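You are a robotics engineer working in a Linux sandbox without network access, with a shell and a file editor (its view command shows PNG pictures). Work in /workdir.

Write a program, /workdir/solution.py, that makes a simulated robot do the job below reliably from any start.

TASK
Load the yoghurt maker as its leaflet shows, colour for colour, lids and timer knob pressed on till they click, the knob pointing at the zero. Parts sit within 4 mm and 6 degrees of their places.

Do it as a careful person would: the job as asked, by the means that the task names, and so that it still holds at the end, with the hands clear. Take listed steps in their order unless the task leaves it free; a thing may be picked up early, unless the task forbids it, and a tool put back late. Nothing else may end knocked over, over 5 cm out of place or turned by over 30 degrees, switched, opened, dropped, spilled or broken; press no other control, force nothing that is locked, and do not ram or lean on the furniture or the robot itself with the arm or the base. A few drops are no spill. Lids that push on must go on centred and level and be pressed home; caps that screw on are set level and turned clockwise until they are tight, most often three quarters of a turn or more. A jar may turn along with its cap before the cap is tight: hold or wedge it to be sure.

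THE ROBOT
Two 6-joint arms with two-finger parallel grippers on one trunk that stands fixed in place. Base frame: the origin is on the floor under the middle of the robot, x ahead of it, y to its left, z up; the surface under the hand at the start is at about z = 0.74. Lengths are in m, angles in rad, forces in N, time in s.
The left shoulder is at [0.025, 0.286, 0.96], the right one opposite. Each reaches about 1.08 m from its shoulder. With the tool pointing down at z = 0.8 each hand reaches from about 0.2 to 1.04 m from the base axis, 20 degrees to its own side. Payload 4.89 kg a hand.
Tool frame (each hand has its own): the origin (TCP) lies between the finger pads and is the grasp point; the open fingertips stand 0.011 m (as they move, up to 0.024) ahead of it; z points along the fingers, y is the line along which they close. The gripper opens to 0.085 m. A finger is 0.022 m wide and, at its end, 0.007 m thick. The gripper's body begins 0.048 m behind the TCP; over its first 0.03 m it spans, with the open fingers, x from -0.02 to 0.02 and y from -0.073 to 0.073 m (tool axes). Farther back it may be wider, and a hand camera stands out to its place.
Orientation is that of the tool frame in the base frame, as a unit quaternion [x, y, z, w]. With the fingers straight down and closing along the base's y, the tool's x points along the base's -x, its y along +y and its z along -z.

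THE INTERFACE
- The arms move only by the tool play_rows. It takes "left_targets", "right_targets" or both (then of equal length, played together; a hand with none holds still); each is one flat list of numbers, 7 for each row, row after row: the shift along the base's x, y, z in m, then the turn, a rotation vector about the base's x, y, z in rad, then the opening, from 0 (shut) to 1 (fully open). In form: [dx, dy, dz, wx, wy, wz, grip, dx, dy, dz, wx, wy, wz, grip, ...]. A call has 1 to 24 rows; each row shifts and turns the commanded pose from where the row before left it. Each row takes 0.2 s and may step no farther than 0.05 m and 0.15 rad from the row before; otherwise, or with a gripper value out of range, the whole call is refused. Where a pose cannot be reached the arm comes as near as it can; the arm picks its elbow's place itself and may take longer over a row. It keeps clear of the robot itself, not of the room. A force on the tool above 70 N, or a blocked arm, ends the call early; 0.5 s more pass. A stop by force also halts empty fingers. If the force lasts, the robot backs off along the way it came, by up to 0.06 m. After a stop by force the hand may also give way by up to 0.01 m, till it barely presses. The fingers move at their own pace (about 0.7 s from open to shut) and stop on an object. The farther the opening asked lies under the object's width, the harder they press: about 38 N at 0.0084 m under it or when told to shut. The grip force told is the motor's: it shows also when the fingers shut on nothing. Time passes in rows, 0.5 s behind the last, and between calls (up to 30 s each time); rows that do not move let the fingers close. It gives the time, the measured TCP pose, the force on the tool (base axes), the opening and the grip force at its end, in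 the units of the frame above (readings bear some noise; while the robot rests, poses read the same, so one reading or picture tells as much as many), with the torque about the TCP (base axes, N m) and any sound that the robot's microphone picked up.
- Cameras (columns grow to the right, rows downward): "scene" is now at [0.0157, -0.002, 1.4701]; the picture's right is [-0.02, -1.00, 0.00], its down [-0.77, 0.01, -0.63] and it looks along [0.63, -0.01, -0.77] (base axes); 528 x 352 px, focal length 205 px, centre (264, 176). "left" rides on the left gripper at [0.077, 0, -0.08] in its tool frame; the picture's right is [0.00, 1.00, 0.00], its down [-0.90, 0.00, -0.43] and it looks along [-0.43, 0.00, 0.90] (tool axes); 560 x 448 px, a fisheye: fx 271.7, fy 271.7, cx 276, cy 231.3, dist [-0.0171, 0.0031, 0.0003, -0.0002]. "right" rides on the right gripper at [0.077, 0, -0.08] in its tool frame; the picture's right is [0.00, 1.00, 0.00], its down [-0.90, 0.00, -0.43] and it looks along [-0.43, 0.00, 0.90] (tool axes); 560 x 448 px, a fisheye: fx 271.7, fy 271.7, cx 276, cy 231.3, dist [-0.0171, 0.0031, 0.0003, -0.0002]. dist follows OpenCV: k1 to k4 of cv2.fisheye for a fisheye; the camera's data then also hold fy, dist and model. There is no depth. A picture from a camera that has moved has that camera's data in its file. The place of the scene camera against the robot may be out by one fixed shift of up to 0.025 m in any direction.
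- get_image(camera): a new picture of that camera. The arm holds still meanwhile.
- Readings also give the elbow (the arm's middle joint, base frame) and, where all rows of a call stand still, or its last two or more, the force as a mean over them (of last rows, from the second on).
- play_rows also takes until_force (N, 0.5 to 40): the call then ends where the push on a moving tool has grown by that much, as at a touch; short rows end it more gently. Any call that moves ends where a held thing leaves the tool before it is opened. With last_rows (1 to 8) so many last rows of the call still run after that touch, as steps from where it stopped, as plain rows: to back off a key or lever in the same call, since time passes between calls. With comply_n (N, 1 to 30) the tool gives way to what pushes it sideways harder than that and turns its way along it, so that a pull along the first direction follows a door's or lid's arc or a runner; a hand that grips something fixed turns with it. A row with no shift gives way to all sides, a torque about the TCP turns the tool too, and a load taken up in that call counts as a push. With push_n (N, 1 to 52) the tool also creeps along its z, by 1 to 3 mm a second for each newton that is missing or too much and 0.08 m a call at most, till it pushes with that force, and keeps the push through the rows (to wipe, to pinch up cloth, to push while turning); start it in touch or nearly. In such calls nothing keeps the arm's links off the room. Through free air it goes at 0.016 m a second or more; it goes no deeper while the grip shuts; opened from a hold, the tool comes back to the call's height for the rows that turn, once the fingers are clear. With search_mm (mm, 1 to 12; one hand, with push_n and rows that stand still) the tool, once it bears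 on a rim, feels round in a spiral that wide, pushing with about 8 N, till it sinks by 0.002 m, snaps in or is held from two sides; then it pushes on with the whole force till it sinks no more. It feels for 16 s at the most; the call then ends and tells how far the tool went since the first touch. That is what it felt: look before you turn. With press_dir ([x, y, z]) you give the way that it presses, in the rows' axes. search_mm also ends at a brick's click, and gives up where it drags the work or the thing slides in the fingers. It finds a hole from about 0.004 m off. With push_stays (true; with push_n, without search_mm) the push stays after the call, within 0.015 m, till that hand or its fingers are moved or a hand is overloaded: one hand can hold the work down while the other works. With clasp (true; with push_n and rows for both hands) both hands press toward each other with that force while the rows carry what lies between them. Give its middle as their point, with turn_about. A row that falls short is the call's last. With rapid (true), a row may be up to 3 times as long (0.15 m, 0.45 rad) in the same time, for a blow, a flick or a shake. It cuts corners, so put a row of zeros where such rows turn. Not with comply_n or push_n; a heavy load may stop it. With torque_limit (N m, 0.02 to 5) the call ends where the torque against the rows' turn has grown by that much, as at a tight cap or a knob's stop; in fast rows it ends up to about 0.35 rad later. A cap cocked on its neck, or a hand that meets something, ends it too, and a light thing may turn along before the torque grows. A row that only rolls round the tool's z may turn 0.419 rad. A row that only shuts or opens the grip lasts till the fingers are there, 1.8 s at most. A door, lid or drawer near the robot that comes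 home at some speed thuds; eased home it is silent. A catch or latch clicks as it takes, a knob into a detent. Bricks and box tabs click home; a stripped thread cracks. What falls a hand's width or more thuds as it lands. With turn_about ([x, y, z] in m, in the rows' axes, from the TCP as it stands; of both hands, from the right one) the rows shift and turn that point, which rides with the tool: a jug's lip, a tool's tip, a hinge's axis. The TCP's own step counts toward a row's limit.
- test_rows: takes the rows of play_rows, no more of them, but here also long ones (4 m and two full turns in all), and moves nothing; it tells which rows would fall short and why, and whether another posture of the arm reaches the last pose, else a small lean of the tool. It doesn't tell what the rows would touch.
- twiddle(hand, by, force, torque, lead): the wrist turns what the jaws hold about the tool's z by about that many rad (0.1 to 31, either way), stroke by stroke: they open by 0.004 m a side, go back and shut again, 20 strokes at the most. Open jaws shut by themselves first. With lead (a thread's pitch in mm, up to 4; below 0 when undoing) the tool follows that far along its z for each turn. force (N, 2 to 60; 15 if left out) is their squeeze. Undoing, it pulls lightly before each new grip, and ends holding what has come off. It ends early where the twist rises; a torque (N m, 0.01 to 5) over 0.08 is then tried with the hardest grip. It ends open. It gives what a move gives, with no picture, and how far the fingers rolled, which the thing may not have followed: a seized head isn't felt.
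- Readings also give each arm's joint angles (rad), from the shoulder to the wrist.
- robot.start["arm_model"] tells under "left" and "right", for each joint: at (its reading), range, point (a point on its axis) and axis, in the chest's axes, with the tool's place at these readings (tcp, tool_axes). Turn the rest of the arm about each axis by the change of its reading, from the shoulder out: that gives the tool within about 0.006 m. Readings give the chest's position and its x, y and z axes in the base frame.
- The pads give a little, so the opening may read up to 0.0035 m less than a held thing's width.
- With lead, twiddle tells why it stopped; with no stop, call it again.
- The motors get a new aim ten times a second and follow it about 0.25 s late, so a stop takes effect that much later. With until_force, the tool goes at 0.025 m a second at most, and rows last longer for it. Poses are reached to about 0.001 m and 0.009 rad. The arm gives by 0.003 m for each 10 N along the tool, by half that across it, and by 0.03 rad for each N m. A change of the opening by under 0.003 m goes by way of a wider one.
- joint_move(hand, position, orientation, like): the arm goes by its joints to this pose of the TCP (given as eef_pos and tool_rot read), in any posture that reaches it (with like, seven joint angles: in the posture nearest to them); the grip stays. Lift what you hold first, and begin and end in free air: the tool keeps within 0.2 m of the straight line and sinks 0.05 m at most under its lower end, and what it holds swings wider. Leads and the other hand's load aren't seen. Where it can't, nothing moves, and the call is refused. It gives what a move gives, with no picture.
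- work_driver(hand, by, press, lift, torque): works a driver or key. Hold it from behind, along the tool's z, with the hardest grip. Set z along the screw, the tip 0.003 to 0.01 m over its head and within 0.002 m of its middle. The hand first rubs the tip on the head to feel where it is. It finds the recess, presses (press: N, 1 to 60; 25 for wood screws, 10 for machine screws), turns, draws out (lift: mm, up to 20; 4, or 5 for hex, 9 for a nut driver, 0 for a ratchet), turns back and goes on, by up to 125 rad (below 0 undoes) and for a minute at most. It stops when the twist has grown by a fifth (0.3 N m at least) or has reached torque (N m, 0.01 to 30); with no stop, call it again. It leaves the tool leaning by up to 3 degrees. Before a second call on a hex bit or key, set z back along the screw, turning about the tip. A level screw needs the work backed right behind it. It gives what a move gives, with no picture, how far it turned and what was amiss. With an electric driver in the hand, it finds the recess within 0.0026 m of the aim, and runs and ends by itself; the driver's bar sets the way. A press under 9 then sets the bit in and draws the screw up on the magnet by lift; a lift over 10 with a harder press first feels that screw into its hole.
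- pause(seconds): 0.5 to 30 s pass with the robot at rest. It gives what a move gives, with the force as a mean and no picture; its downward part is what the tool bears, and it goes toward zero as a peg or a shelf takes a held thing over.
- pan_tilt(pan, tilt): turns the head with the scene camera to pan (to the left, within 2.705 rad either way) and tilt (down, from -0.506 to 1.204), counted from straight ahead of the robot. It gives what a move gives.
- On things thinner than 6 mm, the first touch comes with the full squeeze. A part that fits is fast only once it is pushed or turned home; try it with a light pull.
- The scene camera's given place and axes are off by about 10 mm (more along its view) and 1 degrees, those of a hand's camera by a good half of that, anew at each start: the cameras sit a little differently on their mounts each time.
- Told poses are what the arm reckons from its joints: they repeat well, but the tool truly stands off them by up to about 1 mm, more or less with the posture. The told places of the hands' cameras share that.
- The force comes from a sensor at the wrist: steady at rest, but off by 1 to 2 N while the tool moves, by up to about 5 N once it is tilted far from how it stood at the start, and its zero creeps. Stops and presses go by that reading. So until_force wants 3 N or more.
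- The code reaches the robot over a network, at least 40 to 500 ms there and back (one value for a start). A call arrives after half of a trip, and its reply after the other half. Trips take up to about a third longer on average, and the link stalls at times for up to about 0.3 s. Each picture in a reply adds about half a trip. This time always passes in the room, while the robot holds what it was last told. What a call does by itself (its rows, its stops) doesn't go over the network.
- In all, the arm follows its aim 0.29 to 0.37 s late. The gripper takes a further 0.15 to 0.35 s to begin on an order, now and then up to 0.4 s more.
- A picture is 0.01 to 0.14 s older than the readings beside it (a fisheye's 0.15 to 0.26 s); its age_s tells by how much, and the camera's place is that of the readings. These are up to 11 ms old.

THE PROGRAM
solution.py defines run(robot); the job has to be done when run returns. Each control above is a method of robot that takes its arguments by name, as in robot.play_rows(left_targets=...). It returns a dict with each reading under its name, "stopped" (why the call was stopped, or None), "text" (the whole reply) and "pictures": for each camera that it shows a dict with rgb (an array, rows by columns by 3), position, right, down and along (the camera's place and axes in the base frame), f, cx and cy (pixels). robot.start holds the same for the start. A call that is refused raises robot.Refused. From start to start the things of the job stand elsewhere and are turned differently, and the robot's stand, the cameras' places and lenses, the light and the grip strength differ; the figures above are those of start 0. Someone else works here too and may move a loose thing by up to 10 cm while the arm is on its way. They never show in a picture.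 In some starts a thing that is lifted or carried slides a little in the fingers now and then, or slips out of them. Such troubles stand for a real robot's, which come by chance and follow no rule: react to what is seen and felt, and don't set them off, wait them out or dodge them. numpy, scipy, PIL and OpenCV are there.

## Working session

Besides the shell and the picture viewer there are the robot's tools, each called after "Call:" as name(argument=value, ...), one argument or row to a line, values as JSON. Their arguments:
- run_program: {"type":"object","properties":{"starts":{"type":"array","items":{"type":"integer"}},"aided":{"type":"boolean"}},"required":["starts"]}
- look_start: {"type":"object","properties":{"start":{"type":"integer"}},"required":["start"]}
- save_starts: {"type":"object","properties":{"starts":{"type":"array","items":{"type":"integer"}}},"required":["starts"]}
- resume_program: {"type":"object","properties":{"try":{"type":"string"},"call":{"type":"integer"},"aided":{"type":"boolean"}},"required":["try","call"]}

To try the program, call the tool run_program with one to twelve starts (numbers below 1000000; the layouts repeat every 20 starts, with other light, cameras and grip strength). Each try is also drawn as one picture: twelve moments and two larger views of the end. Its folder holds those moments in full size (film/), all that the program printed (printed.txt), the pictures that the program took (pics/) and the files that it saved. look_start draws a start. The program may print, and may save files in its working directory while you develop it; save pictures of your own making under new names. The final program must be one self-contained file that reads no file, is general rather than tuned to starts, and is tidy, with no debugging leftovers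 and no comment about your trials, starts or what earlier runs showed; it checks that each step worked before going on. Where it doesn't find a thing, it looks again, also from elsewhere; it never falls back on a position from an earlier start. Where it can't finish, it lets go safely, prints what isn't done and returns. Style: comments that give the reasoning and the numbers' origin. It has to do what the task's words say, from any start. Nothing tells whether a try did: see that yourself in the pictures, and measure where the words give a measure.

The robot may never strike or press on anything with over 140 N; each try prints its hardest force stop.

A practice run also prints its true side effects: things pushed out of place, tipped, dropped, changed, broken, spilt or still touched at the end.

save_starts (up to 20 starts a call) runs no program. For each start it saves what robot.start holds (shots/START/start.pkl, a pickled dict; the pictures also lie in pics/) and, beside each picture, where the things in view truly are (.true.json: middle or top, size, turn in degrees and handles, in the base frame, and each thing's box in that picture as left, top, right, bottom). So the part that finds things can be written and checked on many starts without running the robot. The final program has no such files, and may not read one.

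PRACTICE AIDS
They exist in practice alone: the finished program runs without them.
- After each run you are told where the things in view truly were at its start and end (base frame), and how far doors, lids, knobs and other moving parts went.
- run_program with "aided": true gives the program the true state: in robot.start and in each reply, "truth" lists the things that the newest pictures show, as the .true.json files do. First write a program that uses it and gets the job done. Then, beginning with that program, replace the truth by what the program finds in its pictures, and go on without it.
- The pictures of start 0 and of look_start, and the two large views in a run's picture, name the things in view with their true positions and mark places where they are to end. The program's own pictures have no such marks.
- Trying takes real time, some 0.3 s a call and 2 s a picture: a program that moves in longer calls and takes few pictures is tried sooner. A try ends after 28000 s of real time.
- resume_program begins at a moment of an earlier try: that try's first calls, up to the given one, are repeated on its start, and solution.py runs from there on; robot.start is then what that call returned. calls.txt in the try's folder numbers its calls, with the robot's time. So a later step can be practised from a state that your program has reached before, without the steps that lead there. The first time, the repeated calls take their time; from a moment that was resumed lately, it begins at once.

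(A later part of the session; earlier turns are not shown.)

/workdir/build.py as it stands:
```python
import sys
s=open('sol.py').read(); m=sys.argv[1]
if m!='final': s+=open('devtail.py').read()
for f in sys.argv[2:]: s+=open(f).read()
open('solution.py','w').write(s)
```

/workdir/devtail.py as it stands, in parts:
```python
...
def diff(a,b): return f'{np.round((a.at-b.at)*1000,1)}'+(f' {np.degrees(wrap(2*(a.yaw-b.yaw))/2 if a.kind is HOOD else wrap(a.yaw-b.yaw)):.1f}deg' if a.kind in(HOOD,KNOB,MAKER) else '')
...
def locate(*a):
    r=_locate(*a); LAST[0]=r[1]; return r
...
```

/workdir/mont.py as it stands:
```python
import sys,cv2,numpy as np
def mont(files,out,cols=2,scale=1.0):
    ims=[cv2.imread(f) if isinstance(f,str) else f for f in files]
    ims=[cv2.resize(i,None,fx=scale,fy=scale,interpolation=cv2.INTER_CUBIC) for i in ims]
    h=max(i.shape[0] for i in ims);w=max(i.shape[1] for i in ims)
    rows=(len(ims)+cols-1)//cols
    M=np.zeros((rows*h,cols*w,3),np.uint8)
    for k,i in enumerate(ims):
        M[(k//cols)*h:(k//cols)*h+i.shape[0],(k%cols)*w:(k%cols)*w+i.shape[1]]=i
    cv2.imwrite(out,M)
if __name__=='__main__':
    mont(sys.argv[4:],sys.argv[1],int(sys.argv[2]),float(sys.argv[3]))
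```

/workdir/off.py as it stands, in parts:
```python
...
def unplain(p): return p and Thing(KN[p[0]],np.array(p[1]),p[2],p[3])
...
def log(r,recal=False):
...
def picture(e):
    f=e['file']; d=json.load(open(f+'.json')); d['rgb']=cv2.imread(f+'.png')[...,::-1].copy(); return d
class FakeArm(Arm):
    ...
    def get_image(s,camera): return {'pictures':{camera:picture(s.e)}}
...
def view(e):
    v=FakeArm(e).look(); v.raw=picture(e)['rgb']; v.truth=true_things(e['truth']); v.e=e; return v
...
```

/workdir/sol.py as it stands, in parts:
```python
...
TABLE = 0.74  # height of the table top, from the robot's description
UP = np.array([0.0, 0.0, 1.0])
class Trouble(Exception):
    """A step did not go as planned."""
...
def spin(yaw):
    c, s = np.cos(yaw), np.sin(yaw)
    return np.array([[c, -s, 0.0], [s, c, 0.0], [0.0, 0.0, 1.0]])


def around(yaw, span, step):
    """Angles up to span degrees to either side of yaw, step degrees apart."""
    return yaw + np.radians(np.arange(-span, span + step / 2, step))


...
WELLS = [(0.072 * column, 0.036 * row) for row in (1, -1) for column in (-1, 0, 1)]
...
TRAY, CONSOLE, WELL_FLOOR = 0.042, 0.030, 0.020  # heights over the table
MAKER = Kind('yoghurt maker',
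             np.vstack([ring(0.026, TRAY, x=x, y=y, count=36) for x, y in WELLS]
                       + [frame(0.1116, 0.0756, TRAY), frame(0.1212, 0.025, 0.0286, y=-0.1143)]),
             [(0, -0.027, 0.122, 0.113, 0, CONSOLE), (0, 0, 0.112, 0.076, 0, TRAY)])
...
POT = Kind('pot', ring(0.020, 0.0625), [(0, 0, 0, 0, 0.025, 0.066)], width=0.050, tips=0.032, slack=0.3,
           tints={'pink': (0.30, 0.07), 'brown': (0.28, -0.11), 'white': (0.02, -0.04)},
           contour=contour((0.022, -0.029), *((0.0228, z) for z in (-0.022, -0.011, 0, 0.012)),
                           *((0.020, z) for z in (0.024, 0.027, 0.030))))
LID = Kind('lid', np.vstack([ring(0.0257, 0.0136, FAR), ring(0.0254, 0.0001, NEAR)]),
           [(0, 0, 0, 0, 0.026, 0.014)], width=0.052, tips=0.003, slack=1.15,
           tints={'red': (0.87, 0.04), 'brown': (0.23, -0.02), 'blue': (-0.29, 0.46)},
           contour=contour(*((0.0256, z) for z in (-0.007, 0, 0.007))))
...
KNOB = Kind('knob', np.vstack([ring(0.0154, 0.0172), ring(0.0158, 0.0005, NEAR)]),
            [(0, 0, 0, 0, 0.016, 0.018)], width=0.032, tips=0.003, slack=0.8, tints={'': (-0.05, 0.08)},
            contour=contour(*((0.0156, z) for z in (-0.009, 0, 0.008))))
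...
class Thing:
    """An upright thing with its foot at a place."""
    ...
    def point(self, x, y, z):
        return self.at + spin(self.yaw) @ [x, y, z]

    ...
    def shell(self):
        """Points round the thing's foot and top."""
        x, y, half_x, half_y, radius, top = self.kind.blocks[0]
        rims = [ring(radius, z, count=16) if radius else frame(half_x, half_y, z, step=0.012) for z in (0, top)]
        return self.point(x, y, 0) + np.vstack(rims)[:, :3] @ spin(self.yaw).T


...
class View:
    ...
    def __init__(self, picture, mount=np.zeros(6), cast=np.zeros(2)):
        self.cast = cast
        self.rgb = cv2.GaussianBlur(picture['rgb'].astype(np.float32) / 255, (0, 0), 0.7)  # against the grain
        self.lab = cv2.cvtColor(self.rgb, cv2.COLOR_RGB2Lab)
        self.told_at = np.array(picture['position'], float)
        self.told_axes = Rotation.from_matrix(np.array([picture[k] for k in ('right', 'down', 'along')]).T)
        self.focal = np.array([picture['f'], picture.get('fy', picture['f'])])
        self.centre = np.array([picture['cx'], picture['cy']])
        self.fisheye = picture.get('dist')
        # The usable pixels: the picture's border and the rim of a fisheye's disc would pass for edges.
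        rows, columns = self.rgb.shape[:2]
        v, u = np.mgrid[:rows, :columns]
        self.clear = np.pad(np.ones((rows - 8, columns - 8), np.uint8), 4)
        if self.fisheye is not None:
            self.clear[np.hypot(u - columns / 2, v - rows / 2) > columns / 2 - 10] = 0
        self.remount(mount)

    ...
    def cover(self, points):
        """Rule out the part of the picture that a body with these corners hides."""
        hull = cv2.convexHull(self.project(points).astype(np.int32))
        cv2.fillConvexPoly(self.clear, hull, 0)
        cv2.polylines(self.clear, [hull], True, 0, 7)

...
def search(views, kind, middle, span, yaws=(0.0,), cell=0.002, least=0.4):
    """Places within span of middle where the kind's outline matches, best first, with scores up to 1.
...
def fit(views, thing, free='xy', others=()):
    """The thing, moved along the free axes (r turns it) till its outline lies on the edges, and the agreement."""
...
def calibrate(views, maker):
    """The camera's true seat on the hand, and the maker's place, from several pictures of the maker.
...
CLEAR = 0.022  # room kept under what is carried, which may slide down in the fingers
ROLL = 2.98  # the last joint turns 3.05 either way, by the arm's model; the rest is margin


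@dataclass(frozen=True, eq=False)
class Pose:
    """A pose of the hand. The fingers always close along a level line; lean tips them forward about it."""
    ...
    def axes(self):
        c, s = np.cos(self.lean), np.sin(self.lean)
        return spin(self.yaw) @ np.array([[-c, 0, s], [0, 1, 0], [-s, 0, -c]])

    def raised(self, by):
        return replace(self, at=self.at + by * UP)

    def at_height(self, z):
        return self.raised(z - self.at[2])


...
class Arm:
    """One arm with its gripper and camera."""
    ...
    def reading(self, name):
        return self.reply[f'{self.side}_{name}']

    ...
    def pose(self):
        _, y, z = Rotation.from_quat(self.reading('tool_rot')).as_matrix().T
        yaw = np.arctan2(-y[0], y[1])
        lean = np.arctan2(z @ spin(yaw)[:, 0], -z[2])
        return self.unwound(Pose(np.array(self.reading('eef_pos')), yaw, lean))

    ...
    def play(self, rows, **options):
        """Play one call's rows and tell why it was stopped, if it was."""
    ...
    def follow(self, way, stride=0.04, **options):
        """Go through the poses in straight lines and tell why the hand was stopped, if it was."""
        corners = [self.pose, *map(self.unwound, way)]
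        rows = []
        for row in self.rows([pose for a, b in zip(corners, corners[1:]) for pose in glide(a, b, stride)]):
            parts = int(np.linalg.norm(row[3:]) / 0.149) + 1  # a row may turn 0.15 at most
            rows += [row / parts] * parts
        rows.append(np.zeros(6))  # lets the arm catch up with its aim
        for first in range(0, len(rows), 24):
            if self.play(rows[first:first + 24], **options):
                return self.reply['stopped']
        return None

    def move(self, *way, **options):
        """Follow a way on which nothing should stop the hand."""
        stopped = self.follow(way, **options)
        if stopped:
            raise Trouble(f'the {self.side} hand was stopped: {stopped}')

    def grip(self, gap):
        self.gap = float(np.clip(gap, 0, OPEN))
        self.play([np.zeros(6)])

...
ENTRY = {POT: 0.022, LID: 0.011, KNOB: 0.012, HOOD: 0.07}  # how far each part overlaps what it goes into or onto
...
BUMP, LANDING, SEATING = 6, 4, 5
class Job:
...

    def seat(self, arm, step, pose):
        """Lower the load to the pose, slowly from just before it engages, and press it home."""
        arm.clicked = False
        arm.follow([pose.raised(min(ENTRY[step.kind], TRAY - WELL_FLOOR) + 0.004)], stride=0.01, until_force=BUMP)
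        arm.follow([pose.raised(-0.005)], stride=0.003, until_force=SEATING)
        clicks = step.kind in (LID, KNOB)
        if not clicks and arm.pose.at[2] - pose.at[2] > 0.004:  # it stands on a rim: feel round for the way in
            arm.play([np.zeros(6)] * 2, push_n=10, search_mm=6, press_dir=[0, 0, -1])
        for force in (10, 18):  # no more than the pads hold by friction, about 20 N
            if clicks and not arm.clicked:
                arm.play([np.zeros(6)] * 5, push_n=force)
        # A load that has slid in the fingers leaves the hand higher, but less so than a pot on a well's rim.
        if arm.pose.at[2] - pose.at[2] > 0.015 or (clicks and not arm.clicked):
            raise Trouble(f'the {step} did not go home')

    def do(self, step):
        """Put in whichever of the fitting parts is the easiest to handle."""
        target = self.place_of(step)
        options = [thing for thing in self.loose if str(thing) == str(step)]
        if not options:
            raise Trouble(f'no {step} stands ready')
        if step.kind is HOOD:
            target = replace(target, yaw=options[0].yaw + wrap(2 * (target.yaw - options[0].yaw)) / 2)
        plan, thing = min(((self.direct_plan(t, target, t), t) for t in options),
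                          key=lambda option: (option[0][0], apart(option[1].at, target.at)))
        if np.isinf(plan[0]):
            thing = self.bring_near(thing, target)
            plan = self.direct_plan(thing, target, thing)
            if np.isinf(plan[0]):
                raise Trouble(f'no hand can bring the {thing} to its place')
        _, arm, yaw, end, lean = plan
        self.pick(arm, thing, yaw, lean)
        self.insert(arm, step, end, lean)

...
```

```bash
cd /workdir; grep -l search_mm runs/*/trace.txt | head -20; grep -h -B1 search_mm runs/01[3-9]*/trace.txt runs/02*/trace.txt | cut -c1-190 | head -20
cat > t17.py <<'E'
from off import *
L=log('28.101'); e=[e for e in L if e['stack'][0]=='insert'][0]; p=picture(e); P=Pose(*e['pose'])
camR=np.array([p[k] for k in('right','down','along')]).T; offR=P.axes.T@camR; offp=P.axes.T@(np.array(p['position'])-P.at)
def ent(n,gap,mount=np.zeros(6)):
    f=glob.glob(f'runs/027_start101/pics/{n:03d}_*.png')[0][:-4]; x=dict(file=f,cam='left',mount=mount,gap=gap,truth=None); q=picture(x)
    R=np.array([q[k] for k in('right','down','along')]).T@offR.T; at=np.array(q['position'])-R@offp
    x['pose']=(at,np.arctan2(-R[0,1],R[1,1]),0.0); return x
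mk=unplain(e['maker']); m,mk2=calibrate([view(ent(n,0.085)) for n in(10,14,17,21,25,28,32)],mk)
print('mount',(m*1e3).round(1),(e['mount']*1e3).round(1),diff(mk2,mk))
held=unplain(e['load']); rel=(held.at-P.at)@spin(P.yaw); print('rel prior',(rel*1e3).round(1))
for n,x in((120,ent(120,0.05,m)),(298,ent(298,0.05,m)),('aided',e)):
    v=view(x); Q=Pose(*x['pose']); h=replace(held,at=Q.at+spin(Q.yaw)@rel)
    seen,sh=locate(v,h,0.007,(0,0.004,0.008,0.012)); sight=seen.at+0.066*UP-v.at
    s2=replace(seen,at=seen.at+sight*((h.at-seen.at)[:2]@sight[:2])/(sight[:2]@sight[:2])); v.cover(s2.shell())
    r=search([v],MAKER,mk.at,0.016,around(mk.yaw,4,1),least=0.1)[0][1]; M,s=fit([v],r,'xyr')
    print(n,'pose',Q.at.round(4),'seen',((seen.at-Q.at)@spin(Q.yaw)*1e3).round(1),((s2.at-Q.at)@spin(Q.yaw)*1e3).round(1),round(sh,2),'well',M.point(*WELLS[0],0).round(4),round(s,2),round(np.degrees(M.yaw),2))
for n,g in((109,.064),(113,.064),(128,.058)):
    x=ent(n,g,m); v=view(x); Q=Pose(*x['pose']); t=Thing(POT,np.array([*Q.at[:2],TABLE+0.02*(n==128)]),0,'pink'); s,sh=locate(v,t,0.012); print(n,Q.at.round(4),s.at.round(4),round(sh,2))
E
python3 t17.py
```

```text
runs/012_start11/trace.txt
runs/012_start18/trace.txt
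runs/012_start7/trace.txt
runs/012_start9/trace.txt
runs/013_start3/trace.txt
runs/013_start7/trace.txt
runs/014_start14/trace.txt
runs/014_start15/trace.txt
runs/014_start17/trace.txt
runs/014_start8/trace.txt
runs/016_start21/trace.txt
runs/016_start28/trace.txt
runs/017_start30/trace.txt
177 r insert/do/do rows=12 [('until_force', 5)] pos=[0.544, 0.051, 0.8332] F=[0.7, -0.1, -1.0] gap=0.0491 33.0 stopped in row 5 (right hand): the force on the tool changed by as much as was 
178 r insert/do/do rows=2 [('push_n', 10), ('search_mm', 6), ('press_dir', [0, 0, -1])] pos=[0.5391, 0.0489, 0.8141] F=[10.5, 0.1, 6.2] gap=0.0491 32.5  
--
194 r insert/do/do rows=12 [('until_force', 5)] pos=[0.5921, 0.0005, 0.8335] F=[0.8, 0.3, -0.8] gap=0.05 32.7 stopped in row 5 (right hand): the force on the tool changed by as much as was a
195 r insert/do/do rows=2 [('push_n', 10), ('search_mm', 6), ('press_dir', [0, 0, -1])] pos=[0.5896, -0.0013, 0.8142] F=[0.9, -1.1, 9.1] gap=0.05 32.9  
--
260 r insert/do/do rows=13 [('until_force', 5)] pos=[0.6427, 0.0175, 0.8544] F=[0.9, -0.2, 0.4] gap=0.0487 38.5 stopped in row 3 (right hand): the force on the tool changed by as much as was
261 r insert/do/do rows=2 [('push_n', 10), ('search_mm', 6), ('press_dir', [0, 0, -1])] pos=[0.6468, 0.0203, 0.8522] F=[0.0, -0.1, 4.8] gap=0.0487 38.9  
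--
342 r insert/do/do rows=12 [('until_force', 5)] pos=[0.7003, -0.0326, 0.8334] F=[0.6, 0.4, -2.2] gap=0.0499 38.8 stopped in row 5 (right hand): the force on the tool changed by as much as wa
343 r insert/do/do rows=2 [('push_n', 10), ('search_mm', 6), ('press_dir', [0, 0, -1])] pos=[0.6959, -0.0352, 0.8141] F=[13.7, -5.1, 5.2] gap=0.0499 38.5  
--
76 t=189 l insert/do/do rows=12 [('until_force', 5)] pos=[0.5942, 0.1006, 0.8333] F=[0.2, 0.7, -1.8] gap=0.0496 26.7 stopped in row 5 (left hand): the force on the tool changed by as much as
77 t=208 l insert/do/do rows=2 [('push_n', 10), ('search_mm', 6), ('press_dir', [0, 0, -1])] pos=[0.5878, 0.1037, 0.814] F=[-2.8, -0.8, 6.0] gap=0.0496 26.0  
--
173 t=375 l insert/do/do rows=12 [('until_force', 5)] pos=[0.5078, 0.0873, 0.8319] F=[-1.1, -1.1, -2.1] gap=0.0499 33.4 stopped in row 5 (left hand): the force on the tool changed by as much
174 t=395 l insert/do/do rows=2 [('push_n', 10), ('search_mm', 6), ('press_dir', [0, 0, -1])] pos=[0.5057, 0.0858, 0.8131] F=[-4.6, 3.8, 7.9] gap=0.0499 34.0  
--
190 t=467 r insert/do/do rows=12 [('until_force', 5)] pos=[0.5945, -0.069, 0.8327] F=[-0.3, 0.1, -1.9] gap=0.05 32.8 stopped in row 5 (right hand): the force on the tool changed by as much a
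191 t=471 r insert/do/do rows=2 [('push_n', 10), ('search_mm', 6), ('press_dir', [0, 0, -1])] pos=[0.5938, -0.07, 0.8131] F=[-0.3, 0.6, 1.2] gap=0.05 33.2 stopped in row 2 (right hand): it s
mount [  6.6  -0.4   9.2   5.6 -10.8  -7.7] [  6.7  -0.6   9.2   4.9 -11.5  -6.9] [0.3 0.3 0. ] 0.1deg
rel prior [  1.   -0.1 -53. ]
120 pose [0.628  0.1369 0.8707] seen [  3.1  -0.6 -56.7] [  1.   -0.4 -55. ] 0.79 well [0.6296 0.1376 0.74  ] 0.91 315.07
298 pose [0.6198 0.1403 0.8708] seen [  3.5  -0.4 -57.2] [  1.   -0.2 -55.1] 0.73 well [0.6195 0.1408 0.74  ] 0.91 317.63
aided pose [0.6288 0.1362 0.87  ] seen [  0.3  -0.4 -53.7] [  1.   -0.5 -54.2] 0.79 well [0.6298 0.1375 0.74  ] 0.92 314.95
109 [0.6665 0.3439 0.8907] [0.6657 0.3444 0.74  ] 0.93
113 [0.6665 0.3443 0.7938] [0.6654 0.3444 0.74  ] 0.8
128 [0.6137 0.1462 0.8856] [0.6181 0.1416 0.76  ] 0.6
```

```bash
cd /workdir; grep -h search_mm runs/*/trace.txt | grep -o "gap=0.0[0-9]" | sort | uniq -c
cat > rim.py <<'E'

def run(robot):
    robot.start.setdefault('arm_model',{'left':{'point':[[0.06,0.42,0]]},'right':{'point':[[0.06,-0.42,0]]}})
    a=Arm(robot,'left'); a.gap=0.038; p=replace(a.pose,at=np.array([0.6298,0.1372,0.8375]))
    rd=lambda: np.r_[a.reading('wrist_force'),a.reading('wrist_torque')]
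    for r,ang in [(0.002,k) for k in range(0,360,45)]+[(0.001,k) for k in range(0,360,90)]+[(0.004,k) for k in (0,90)]:
        d=r*np.array([np.cos(np.radians(ang)),np.sin(np.radians(ang)),0]); q=replace(p,at=p.at+d)
        a.move(q,stride=0.01); b=rd(); s=a.follow([q.raised(-0.012)],stride=0.003,until_force=5); c=rd()-b; z=a.pose.at.copy()
        if s:
            a.play([np.zeros(6)]*3,push_n=6); e=rd()-b
            print(r,ang,((z-p.at)*1e3).round(1),'stop',c.round(2),'push',e.round(2),((a.pose.at-p.at)*1e3).round(1),'dir',round(np.degrees(np.arctan2(e[3],-e[4]))))
        else: print(r,ang,'in',((z-p.at)*1e3).round(1),c.round(2))
        a.move(a.pose.at_height(p.at[2]),stride=0.01)
    print(a.reply['text'][:600])
E
python3 - <<'E'
open('/workdir/solution.py','w').write(open('/workdir/sol.py').read()+open('/workdir/rim.py').read())
E
```

```text
      1 gap=0.01
     14 gap=0.04
      3 gap=0.05
```

Call:
resume_program(
  try="028_start101",
  call=99,
  aided=true,
)

```text
start 101: the program ran to its end; ended at 261 s after 51 calls; force stops 0; side effects: yog jar3 is still touched; picture: runs/029_start101/film.png
truly, at the start (base frame, m): pink yoghurt pot middle [0.395, 0.238, 0.773], turned -44.0 degrees; brown yoghurt pot middle [0.424, 0.088, 0.773], turned 152.0 degrees; white yoghurt pot middle [0.527, 0.312, 0.773], turned 157.0 degrees; pink yoghurt pot middle [0.665, 0.344, 0.773], turned -42.0 degrees; brown yoghurt pot middle [0.566, 0.236, 0.773], turned 120.0 degrees; white yoghurt pot middle [0.478, 0.185, 0.773], turned 38.0 degrees; clear hood middle [0.794, 0.202, 0.79], turned -50.0 degrees; red pot lid middle [0.846, -0.016, 0.747], turned -144.0 degrees; brown pot lid middle [0.906, -0.087, 0.747], turned -35.0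 degrees; blue pot lid middle [0.72, -0.195, 0.747], turned -148.0 degrees; red pot lid middle [0.86, -0.177, 0.747], turned 119.0 degrees; brown pot lid middle [0.792, -0.089, 0.747], turned 134.0 degrees; blue pot lid middle [1.041, -0.067, 0.747], turned -162.0 degrees; timer knob middle [0.903, 0.075, 0.749], turned 22.0 degrees; yoghurt maker middle [0.636, 0.042, 0.761], turned -45.0 degrees; yoghurt maker leaflet middle [0.951, 0.357, 0.873], turned -45.0 degrees
truly, at the end (base frame, m): pink yoghurt pot middle [0.395, 0.238, 0.773], turned -44.0 degrees; brown yoghurt pot middle [0.424, 0.088, 0.773], turned 152.0 degrees; white yoghurt pot middle [0.527, 0.312, 0.773], turned 157.0 degrees; pink yoghurt pot middle [0.631, 0.142, 0.815], turned 63.0 degrees; brown yoghurt pot middle [0.566, 0.236, 0.773], turned 120.0 degrees; white yoghurt pot middle [0.478, 0.185, 0.773], turned 38.0 degrees; clear hood middle [0.794, 0.202, 0.79], turned -50.0 degrees; red pot lid middle [0.846, -0.016, 0.747], turned -144.0 degrees; brown pot lid middle [0.906, -0.087, 0.747], turned -35.0 degrees; blue pot lid middle [0.72, -0.195, 0.747], turned -148.0 degrees; red pot lid middle [0.86, -0.177, 0.747], turned 119.0 degrees; brown pot lid middle [0.792, -0.089, 0.747], turned 134.0 degrees; blue pot lid middle [1.041, -0.067, 0.747], turned -162.0 degrees; timer knob middle [0.903, 0.075, 0.749], turned 22.0 degrees; yoghurt maker middle [0.636, 0.042, 0.761], turned -45.0 degrees; yoghurt maker leaflet middle [0.951, 0.357, 0.873], turned -45.0 degrees
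truly, parts that move: pizza box lid flap turns from 90 (shut) to 0 (open) degrees: 0 at the start, 0 to 0 on the way, 0 at the end; pizza box left lid wing turns from 90 (shut) to 0 (open) degrees: 0 at the start, 0 to 0 on the way, 0 at the end
0.002 0 [ 2.1  0.3 -4.6] stop [-0.6  -0.5  -0.1   0.07 -0.11 -0.01] push [-2.7  -0.3  -0.1  -0.04  0.04  0.  ] [ 1.7  0.2 -8.2] dir -135
0.002 45 [ 2.   1.4 -4.1] stop [-1.2  -1.7   1.3  -0.04  0.17  0.01] push [-2.   -3.9   7.6   0.    0.02 -0.01] [ 1.8  1.4 -4.2] dir 180
0.002 90 in [  0.    1.2 -12. ] [ 0.    0.5   0.2  -0.13 -0.01  0.01]
0.002 135 [-0.9  0.9 -6.3] stop [ 0.5  -1.2  -0.3   0.04 -0.08 -0.01] push [ 0.3   0.1   0.1  -0.02  0.02  0.02] [ -0.6   0.9 -13.3] dir -135
0.002 180 [-1.7  0.1 -5.7] stop [ 0.3  -0.1  -0.1   0.05 -0.06 -0.01] push [-0.2  -0.3   0.7   0.05 -0.03  0.01] [ -1.5   0.1 -13.6] dir 59
0.002 225 in [ -1.4  -1.3 -12.2] [0.4  0.3  0.1  0.03 0.01 0.01]
0.002 270 in [ -0.1  -2.  -11.7] [ 0.    0.8   0.3  -0.14 -0.03  0.02]
0.002 315 [ 1.  -1.5 -5. ] stop [-0.8   0.9   1.8   0.04  0.11  0.01] push [-1.2   0.3   0.6   0.03  0.01  0.  ] [ 0.8 -1.5 -8.8] dir 108
0.001 0 [ 1.2 -0.4 -5.8] stop [-1.8  -0.3   0.6   0.02  0.07  0.  ] push [-1.2  -0.3   0.6   0.06 -0.03  0.03] [  1.2  -0.5 -12. ] dir 63
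0.001 90 [ 0.1  0.4 -5.9] stop [-0.2  -0.6  -0.2   0.04  0.06  0.01] push [-0.1  -0.1   0.2   0.01  0.02  0.04] [  0.3   0.4 -13. ] dir 153
0.001 180 in [ -0.5   0.3 -11.9] [-0.7  -0.1   1.    0.03 -0.08 -0.01]
0.001 270 in [  0.2  -0.6 -12.3] [ 0.    0.2  -0.1  -0.02 -0.01  0.04]
0.004 0 [ 3.7 -0.6 -3.2] stop [-1.7  0.   1.   0.   0.   0. ] push [-6.3   0.7   8.1  -0.04  0.05  0.01] [ 3.  -0.8 -3.6] dir -141
0.004 90 [ 0.8  4.4 -2.7] stop [ 0.2   0.4   1.5  -0.02  0.04  0.  ] push [-0.6   0.    5.8   0.1   0.14  0.02] [ 0.9  4.3 -2.7] dir 144
time: 261.1
left_eef_pos: [0.6307, 0.1416, 0.8348]
left_tool_rot: [0.819, -0.574, 0.0, -0.001]
left_wrist_force: [1.0, -0.2, -0.3]
left_wrist_torque: [0.07, 0.13, 0.02]
left_finger_gap: 0.0499
left_grasp_force: 37.0
left_joint angles: [0.243, 0.538, 0.0, 1.719, 2.257, 1.573, 2.161]
left_elbow: [0.2689, 0.3609, 1.3252]
right_eef_pos: [0.3799, -0.4987, 1.0985]
right_tool_rot: [0.0, 1.0, 0.001, 0.002]
right_wrist_force: [-0.1, -0.2, 0.0]
right_wrist_torque: [0.04, -0.03, 0.01]
right_finger_gap: 0.085
right_grasp_force: 0.2
right_joint angles: [-0.663, -0.468, 0.0, 2.037, 1.569, 1.567, -0.661]
rig
```

```bash
cd /workdir; cat > rim.py <<'E'

def run(robot):
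    robot.start.setdefault('arm_model',{'left':{'point':[[0.06,0.42,0]]},'right':{'point':[[0.06,-0.42,0]]}})
    a=Arm(robot,'left'); a.gap=0.038; p=replace(a.pose,at=np.array([0.6296,0.1368,0.8375]))
    rd=lambda: np.r_[a.reading('wrist_force')]
    def mk():
        t=robot.get_image(camera='left')['truth']; t=t['things'] if isinstance(t,dict) else t
        m=[x for x in t if x['name']=='yoghurt maker'][0]; return np.array(m['centre']),m['yaw']
    m0=mk()[0]
    for opts in (dict(push_n=10,comply_n=2),dict(push_n=12)):
      print(opts)
      for r,ang in [(0.002,k) for k in range(0,360,90)]+[(0.003,k) for k in range(45,360,90)]+[(0.004,k) for k in (0,180)]:
        d=r*np.array([np.cos(np.radians(ang)),np.sin(np.radians(ang)),0])+mk()[0]-m0; q=replace(p,at=p.at+d)
        a.move(q,stride=0.01); b=rd(); s=a.follow([q.raised(-0.012)],stride=0.003,until_force=5); z=a.pose.at.copy()
        if s:
            try: s=a.play([np.zeros(6)]*10,**opts)
            except Trouble as e: print(e); break
            print(r,ang,((z-p.at)*1e3).round(1),(rd()-b).round(1),((a.pose.at-p.at)*1e3).round(1),np.degrees([a.pose.yaw-p.yaw,a.pose.lean]).round(1),((mk()[0]-m0)*1e3).round()[:2],s or '')
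        else: print(r,ang,'in')
        a.move(a.pose.at_height(p.at[2]),stride=0.01)
E
python3 - <<'E'
open('/workdir/solution.py','w').write(open('/workdir/sol.py').read()+open('/workdir/rim.py').read())
E
```

```text
(no output)
```

Call:
resume_program(
  try="028_start101",
  call=99,
  aided=true,
)

```text
start 101: the program ran to its end; ended at 341 s after 115 calls; force stops 0; side effects: yog jar3 is still touched; picture: runs/030_start101/film.png
truly, at the start (base frame, m): pink yoghurt pot middle [0.395, 0.238, 0.773], turned -44.0 degrees; brown yoghurt pot middle [0.424, 0.088, 0.773], turned 152.0 degrees; white yoghurt pot middle [0.527, 0.312, 0.773], turned 157.0 degrees; pink yoghurt pot middle [0.665, 0.344, 0.773], turned -42.0 degrees; brown yoghurt pot middle [0.566, 0.236, 0.773], turned 120.0 degrees; white yoghurt pot middle [0.478, 0.185, 0.773], turned 38.0 degrees; clear hood middle [0.794, 0.202, 0.79], turned -50.0 degrees; red pot lid middle [0.846, -0.016, 0.747], turned -144.0 degrees; brown pot lid middle [0.906, -0.087, 0.747], turned -35.0 degrees; blue pot lid middle [0.72, -0.195, 0.747], turned -148.0 degrees; red pot lid middle [0.86, -0.177, 0.747], turned 119.0 degrees; brown pot lid middle [0.792, -0.089, 0.747], turned 134.0 degrees; blue pot lid middle [1.041, -0.067, 0.747], turned -162.0 degrees; timer knob middle [0.903, 0.075, 0.749], turned 22.0 degrees; yoghurt maker middle [0.636, 0.042, 0.761], turned -45.0 degrees; yoghurt maker leaflet middle [0.951, 0.357, 0.873], turned -45.0 degrees
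truly, at the end (base frame, m): pink yoghurt pot middle [0.395, 0.238, 0.773], turned -44.0 degrees; brown yoghurt pot middle [0.424, 0.088, 0.773], turned 152.0 degrees; white yoghurt pot middle [0.527, 0.312, 0.773], turned 157.0 degrees; pink yoghurt pot middle [0.626, 0.137, 0.811], turned 63.0 degrees; brown yoghurt pot middle [0.566, 0.236, 0.773], turned 120.0 degrees; white yoghurt pot middle [0.478, 0.185, 0.773], turned 38.0 degrees; clear hood middle [0.794, 0.202, 0.79], turned -50.0 degrees; red pot lid middle [0.846, -0.016, 0.747], turned -144.0 degrees; brown pot lid middle [0.906, -0.087, 0.747], turned -35.0 degrees; blue pot lid middle [0.72, -0.195, 0.747], turned -148.0 degrees; red pot lid middle [0.86, -0.177, 0.747], turned 119.0 degrees; brown pot lid middle [0.792, -0.089, 0.747], turned 134.0 degrees; blue pot lid middle [1.041, -0.067, 0.747], turned -162.0 degrees; timer knob middle [0.903, 0.075, 0.749], turned 22.0 degrees; yoghurt maker middle [0.635, 0.041, 0.761], turned -45.0 degrees; yoghurt maker leaflet middle [0.951, 0.357, 0.873], turned -45.0 degrees
{'push_n': 10, 'comply_n': 2}
0.002 0 [ 1.6  0.1 -5.8] [-1.2  1.4  9.9] [  1.3   0.2 -24.3] [-0.  -0.2] [0. 0.] 
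0.002 90 [ 0.3  1.5 -5.2] [-2.6  0.8 10.5] [  0.6   1.2 -24.4] [-0.   0.1] [0. 0.] 
0.002 180 [-1.5 -0.1 -5.7] [-0.4  1.  10.3] [ -1.2   0.  -24.4] [-0.  0.] [0. 0.] 
0.002 270 [-0.2 -1.2 -6. ] [ 0.1  1.3 10.1] [ -0.2  -1.2 -24.5] [-0.  0.] [0. 0.] 
0.003 45 [ 1.7  1.4 -4.7] [-3.1  0.6 11.3] [  1.1   0.7 -24.4] [-0.   0.1] [0. 0.] 
0.003 135 [-1.9  1.6 -4.7] [-3.2  0.6 11.1] [ -1.2   0.9 -24.6] [-0.2  0.1] [0. 0.] 
0.003 225 [-2.  -1.1 -4.4] [-2.4  0.3 13.5] [ -0.6  -1.1 -24.5] [0.  0.3] [0. 0.] 
0.003 315 [ 1.1 -1.3 -5.1] [0.5 0.7 4.3] [  0.6  -1.2 -24.4] [-0.2  0.1] [0. 0.] 
0.004 0 [ 2.7 -0.5 -3.9] [-2.6 -0.2  1.7] [  1.5  -0.4 -15.4] [-0.2  0.3] [0. 0.] 
0.004 180 [-3.3 -0.1 -3.8] [-2.9  0.7 13. ] [ -1.3  -0.3 -24.6] [-0.   0.2] [0. 0.] 
{'push_n': 12}
0.002 0 [ 1.  -0.2 -6.4] [-3.4  0.9 12.5] [  1.4  -0.1 -24.6] [-0.2  0.1] [0. 0.] 
0.002 90 in
0.002 180 in
0.002 270 [-0.3 -1.3 -5.6] [-3.9  2.1 13.2] [  0.2  -1.1 -24.6] [-0.2  0.1] [0. 0.] 
0.003 45 [ 1.2  2.  -4.6] [-6.3 -2.4 12.2] [  0.9   1.3 -24.3] [-0.   0.2] [0. 0.] 
0.003 135 in
0.003 225 [-1.2 -2.3 -4.1] [ 0.   3.5 15.3] [ -1.1  -1.3 -24.5] [-0.2  0.3] [-1.  0.] 
0.003 315 [ 1.3 -4.7 -2.4] [ 0.2  1.1 10.5] [ 1.2 -4.7 -2.6] [-0.2 -0.3] [-1. -1.] 
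0.004 0 [ 2.2 -1.5 -3.6] [-6.2  1.5 10.9] [ 1.8 -1.3 -4.3] [0.3 0.2] [-1. -1.] 
0.004 180 [-3.3 -0.2 -4.7] [-0.9  1.9 13.2] [ -2.5  -0.2 -24.4] [-0.3  0.1] [-1. -1.]
```

```bash
cd /workdir; grep -B8 -A5 "search_mm.*gap=0.01" runs/*/trace.txt | cut -c1-250; grep -h "push_n" runs/01[3-6]*/trace.txt | grep -v search | cut -c1-200 | head -20; echo; for f in runs/01[346]*/trace.txt; do grep -A30 "===== 13" $f | grep "refind hood" | tail -2 | cut -c12-100; done | head -40
```

```text
runs/012_start9/trace.txt-317 l grip/pick/do rows=1 [] pos=[0.8343, 0.0997, 0.8487] F=[1.1, -0.1, -0.5] gap=0.016 41.8  
runs/012_start9/trace.txt-318 l pick/do/do rows=3 [] pos=[0.8343, 0.0996, 0.8641] F=[0.7, -0.2, -2.9] gap=0.016 41.8  
runs/012_start9/trace.txt-319 l travel/insert/do rows=17 [] pos=[0.6891, -0.0445, 0.9507] F=[1.1, -0.1, -3.1] gap=0.016 41.2  
runs/012_start9/trace.txt-   # refind hood prior-true [-0.1 -0.3  0. ] 0.8deg est-true [-0.8 -1.1  0. ] 0.5deg tilt 0
runs/012_start9/trace.txt-   # maker change [0.1 0.1 0. ] -0.1deg est-true [-0.3 -0.3  0. ] -0.0deg
runs/012_start9/trace.txt-321 l insert/do/do rows=2 [] pos=[0.689, -0.0434, 0.9502] F=[0.9, -0.7, -2.5] gap=0.016 41.9  
runs/012_start9/trace.txt-322 l insert/do/do rows=7 [('until_force', 6)] pos=[0.6897, -0.0433, 0.8946] F=[0.9, -0.9, -2.8] gap=0.016 41.4  
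runs/012_start9/trace.txt-323 l insert/do/do rows=12 [('until_force', 5)] pos=[0.6898, -0.0436, 0.8907] F=[0.7, -0.4, -2.7] gap=0.016 41.5 stopped in row 4 (left hand): the force on the tool changed by as much as was asked; the commanded pose now lie
runs/012_start9/trace.txt:324 l insert/do/do rows=2 [('push_n', 10), ('search_mm', 6), ('press_dir', [0, 0, -1])] pos=[0.6906, -0.0442, 0.8685] F=[1.0, -0.6, -3.1] gap=0.016 42.0 stopped in row 2 (left hand): it sank and bears again, or is held from 
runs/012_start9/trace.txt-325 l grip/release/insert rows=1 [] pos=[0.6906, -0.0441, 0.8686] F=[0.7, 0.2, -0.4] gap=0.0245 0.1  
runs/012_start9/trace.txt-326 l release/insert/do rows=4 [] pos=[0.6907, -0.0438, 0.9185] F=[0.9, -0.3, -0.6] gap=0.0245 0.1  
runs/012_start9/trace.txt-   # refind hood prior-true [-1.2 -1.2  0. ] -0.0deg est-true [-0.2 -0.9  0. ] 0.2deg tilt 0
runs/012_start9/trace.txt-328 l travel/use/_run_code rows=24 [] pos=[0.4746, 0.3362, 1.0454] F=[1.1, -0.6, -0.3] gap=0.0245 0.1  
runs/012_start9/trace.txt-329 l travel/use/_run_code rows=12 [] pos=[0.3802, 0.5003, 1.1004] F=[0.5, -0.3, -0.1] gap=0.0245 0.0  
307 r insert/do/do rows=5 [('push_n', 10)] pos=[0.6141, -0.1997, 0.8036] F=[-3.6, 0.1, 0.4] gap=0.032 22.4  
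308 r insert/do/do rows=5 [('push_n', 18)] pos=[0.6136, -0.1993, 0.7951] F=[-8.8, 0.8, 15.4] gap=0.032 21.5  ['heard: snap']
144 r insert/do/do rows=5 [('push_n', 10)] pos=[0.6458, 0.0511, 0.8405] F=[-1.5, -0.9, 8.6] gap=0.0517 32.8  ['heard: snap']
293 r insert/do/do rows=5 [('push_n', 10)] pos=[0.5758, -0.096, 0.7978] F=[-6.1, -1.3, 11.2] gap=0.032 32.4  ['heard: snap']
275 r insert/do/do rows=5 [('push_n', 10)] pos=[0.5952, -0.0703, 0.8393] F=[-3.8, 0.5, 11.4] gap=0.0515 23.7  ['heard: snap']
311 r insert/do/do rows=5 [('push_n', 10)] pos=[0.5781, -0.1634, 0.7967] F=[-5.7, 3.6, 4.3] gap=0.0316 23.4  ['heard: snap']
242 r insert/do/do rows=5 [('push_n', 10)] pos=[0.8029, -0.0362, 0.8415] F=[-0.3, -0.1, 4.8] gap=0.0508 37.9  
243 r insert/do/do rows=5 [('push_n', 18)] pos=[0.803, -0.0359, 0.84] F=[-4.4, -1.6, 18.5] gap=0.0508 37.7  ['heard: snap']
185 t=422 r insert/do/do rows=5 [('push_n', 10)] pos=[0.6957, -0.0689, 0.8397] F=[-2.8, -1.8, 12.4] gap=0.0515 38.9  ['heard: snap']
307 t=716 l insert/do/do rows=5 [('push_n', 10)] pos=[0.5775, -0.0914, 0.7988] F=[-3.9, 4.0, 1.5] gap=0.0317 26.8  
308 t=718 l insert/do/do rows=5 [('push_n', 18)] pos=[0.5769, -0.091, 0.7967] F=[-10.8, 7.7, 17.5] gap=0.0317 26.5  ['heard: snap']
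156 t=341 l insert/do/do rows=5 [('push_n', 10)] pos=[0.6613, 0.036, 0.8388] F=[-2.4, -1.0, 10.4] gap=0.0515 33.7  ['heard: snap']
290 t=637 r insert/do/do rows=5 [('push_n', 10)] pos=[0.5414, -0.0585, 0.7984] F=[-2.7, -0.1, 1.9] gap=0.032 33.7  
291 t=639 r insert/do/do rows=5 [('push_n', 18)] pos=[0.5409, -0.0588, 0.7974] F=[-6.6, -2.6, 18.2] gap=0.032 33.4  ['heard: snap']
124 t=266 l insert/do/do rows=5 [('push_n', 10)] pos=[0.5595, 0.1368, 0.8401] F=[-2.0, 1.0, 10.2] gap=0.0511 23.0  ['heard: snap']
306 t=640 l insert/do/do rows=5 [('push_n', 10)] pos=[0.5444, -0.0586, 0.8077] F=[-5.3, 2.1, 9.2] gap=0.0316 22.9  
307 t=642 l insert/do/do rows=5 [('push_n', 18)] pos=[0.5437, -0.0578, 0.7982] F=[-9.4, 6.3, 16.6] gap=0.0316 22.6  ['heard: snap']
317 t=752 l insert/do/do rows=5 [('push_n', 10)] pos=[0.6115, -0.0585, 0.7973] F=[-3.6, 3.6, 11.3] gap=0.0317 39.5  ['heard: snap']
306 t=690 r insert/do/do rows=5 [('push_n', 10)] pos=[0.6127, -0.1295, 0.7961] F=[-5.8, -1.4, 11.5] gap=0.0315 32.9  ['heard: snap']
336 t=828 l insert/do/do rows=5 [('push_n', 10)] pos=[0.6842, -0.1289, 0.7972] F=[-7.1, 3.2, 11.4] gap=0.0319 38.1  ['heard: snap']

 hood prior-true [-0.   0.1 -0.1] 0.5deg est-true [ 0.9  1.6 -2.5] -0.1deg tilt 0 share 0
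 hood prior-true [0.4 1.2 0. ] -0.1deg est-true [0.1 0.1 0. ] -0.3deg tilt 0 share 0.77
 hood prior-true [-0.5 -0.2 -0.2] 0.3deg est-true [-0.1  0.6 -0.2] 0.3deg tilt 1 share 0.
 hood prior-true [-0.  1.  0.] 0.4deg est-true [-0.9  0.3  0. ] 0.4deg tilt 0 share 0.74
 hood prior-true [ 0.1 -0.2  0.1] -0.4deg est-true [-0.2 -0.3 -0.5] 0.0deg tilt 0 share 0
 hood prior-true [ 0.1 -0.4  0. ] 0.1deg est-true [0.  0.1 0. ] -0.0deg tilt 0 share 0.71
 hood prior-true [-0.2 -0.3  0. ] -0.1deg est-true [-1.9  1.4 -7.4] -0.1deg tilt 0 share 
 hood prior-true [-0.3  0.5  0. ] 0.9deg est-true [-0.6  0.6  0. ] 0.1deg tilt 0 share 0.
 hood prior-true [ 0.4 -0.1 -0.1] 0.3deg est-true [-0.2  0.5 -0.7] -0.2deg tilt 1 share 0
 hood prior-true [-0.1  0.5  0. ] -0.0deg est-true [0.1 1.  0. ] 0.5deg tilt 0 share 0.64
 hood prior-true [-0.9 -0.3  0.1] 0.1deg est-true [-1.1 -0.5  0.1] 0.0deg tilt 0 share 0.
 hood prior-true [-0.5 -0.   0. ] -0.1deg est-true [-0.4  0.6  0. ] -0.4deg tilt 0 share 
 hood prior-true [ 0.3 -0.9 -0.3] -0.1deg est-true [0.7 0.1 0.1] -0.0deg tilt 0 share 0.7
 hood prior-true [0.9 1.2 0. ] 0.2deg est-true [ 1.2 -0.4  0. ] 0.3deg tilt 0 share 0.76
 hood prior-true [ 0.3 -0.3  0.1] 0.4deg est-true [-2.   3.4 -9.6] 0.2deg tilt 0 share 0.
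 hood prior-true [0.2 0.8 0. ] 0.2deg est-true [0.4 0.7 0. ] 0.3deg tilt 0 share 0.79
 hood prior-true [-0.6 -0.9  0. ] -0.1deg est-true [ 0.3 -0.3  0.2] 0.0deg tilt 0 share 0
 hood prior-true [0.9 0.8 0. ] -0.1deg est-true [-0.   0.3  0. ] -0.3deg tilt 0 share 0.7
 hood prior-true [ 0.7  0.3 -0.3] 0.6deg est-true [ 0.2  0.6 -0.3] 0.3deg tilt 0 share 0.
 hood prior-true [-0.3  0.5  0. ] -0.1deg est-true [-0.2 -0.   0. ] 0.2deg tilt 0 share 0
 hood prior-true [ 0.9 -1.2  0.4] -0.2deg est-true [ 1.6 -0.1 -0. ] -0.4deg tilt 1 share 
 hood prior-true [0.2 0.7 0. ] -0.3deg est-true [ 0.3 -0.9  0. ] -0.6deg tilt 0 share 0.7
 hood prior-true [-0.3 -0.5  0.5] 0.2deg est-true [-0.5 -0.8  0.2] 0.0deg tilt 0 share 0.
 hood prior-true [-0.8 -0.9  0. ] -0.0deg est-true [-0.5 -0.7  0. ] -0.2deg tilt 0 share 
 hood prior-true [ 0.5 -0.2  3.9] 0.2deg est-true [ 0.5 -0.1 -0.3] 0.0deg tilt 0 share 0.
 hood prior-true [0.1 1.2 0. ] -0.1deg est-true [-0.3 -0.1  0. ] -0.0deg tilt 0 share 0.6
 hood prior-true [-0.9  1.2  0.4] 0.1deg est-true [-0.6  0.5  0.4] -0.2deg tilt 0 share 0
 hood prior-true [-1. -0.  0.] 0.7deg est-true [-0.7  0.3  0. ] 0.3deg tilt 0 share 0.68
```

```bash
cd /workdir; python3 - <<'E'
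s=open('sol.py').read()
a=s.index("    def seat(self"); b=s.index("    def do(self")
s=s[:a]+'''    def seat(self, arm, step, pose):
        """Lower the load to the pose, slowly from just before it engages, and press it home.

        In a press the hand gives way to a sideways push above the force sensor's 2 N of doubt, so that the
        parts' chamfers centre the load instead of shoving the maker.
        """
        def short():
            return arm.pose.at[2] - pose.at[2]

        arm.clicked = False
        arm.follow([pose.raised(min(ENTRY[step.kind], TRAY - WELL_FLOOR) + 0.004)], stride=0.01, until_force=BUMP)
        arm.follow([pose.raised(-0.005)], stride=0.003, until_force=SEATING)
        clicks = step.kind in (LID, KNOB)
        for force in (10, 18):  # no more than the pads hold by friction, about 20 N
            if clicks and not arm.clicked:
                arm.play([STILL] * 6, push_n=force, comply_n=2)
        if step.kind is POT and short() > 0.004:
            arm.play([STILL] * 12, push_n=10, comply_n=2)
        # A load that has slid in the fingers leaves the hand a little high; on the tray's top it is 0.022 short.
        if not clicks and short() > 0.015:
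            arm.play([STILL] * 2, push_n=10, search_mm=6, press_dir=[0, 0, -1])
        if short() > 0.015 or (clicks and not arm.clicked):
            raise Trouble(f'the {step} did not go home')

'''+s[b:]
s=s.replace("rows.append(np.zeros(6))  # lets","rows.append(STILL)  # lets").replace("self.play([np.zeros(6)])","self.play([STILL])")
s=s.replace("the rest is margin\n","the rest is margin\nSTILL = np.zeros(6)  # a row that neither shifts nor turns\n")
open('sol.py','w').write(s)
E
grep -n "np.zeros(6)" sol.py; python3 build.py log
```

```text
205:    def __init__(self, picture, mount=np.zeros(6), cast=np.zeros(2)):
517:STILL = np.zeros(6)  # a row that neither shifts nor turns
587:        self.mount, self.cast = np.zeros(6), np.zeros(2)  # the camera's calibration
```

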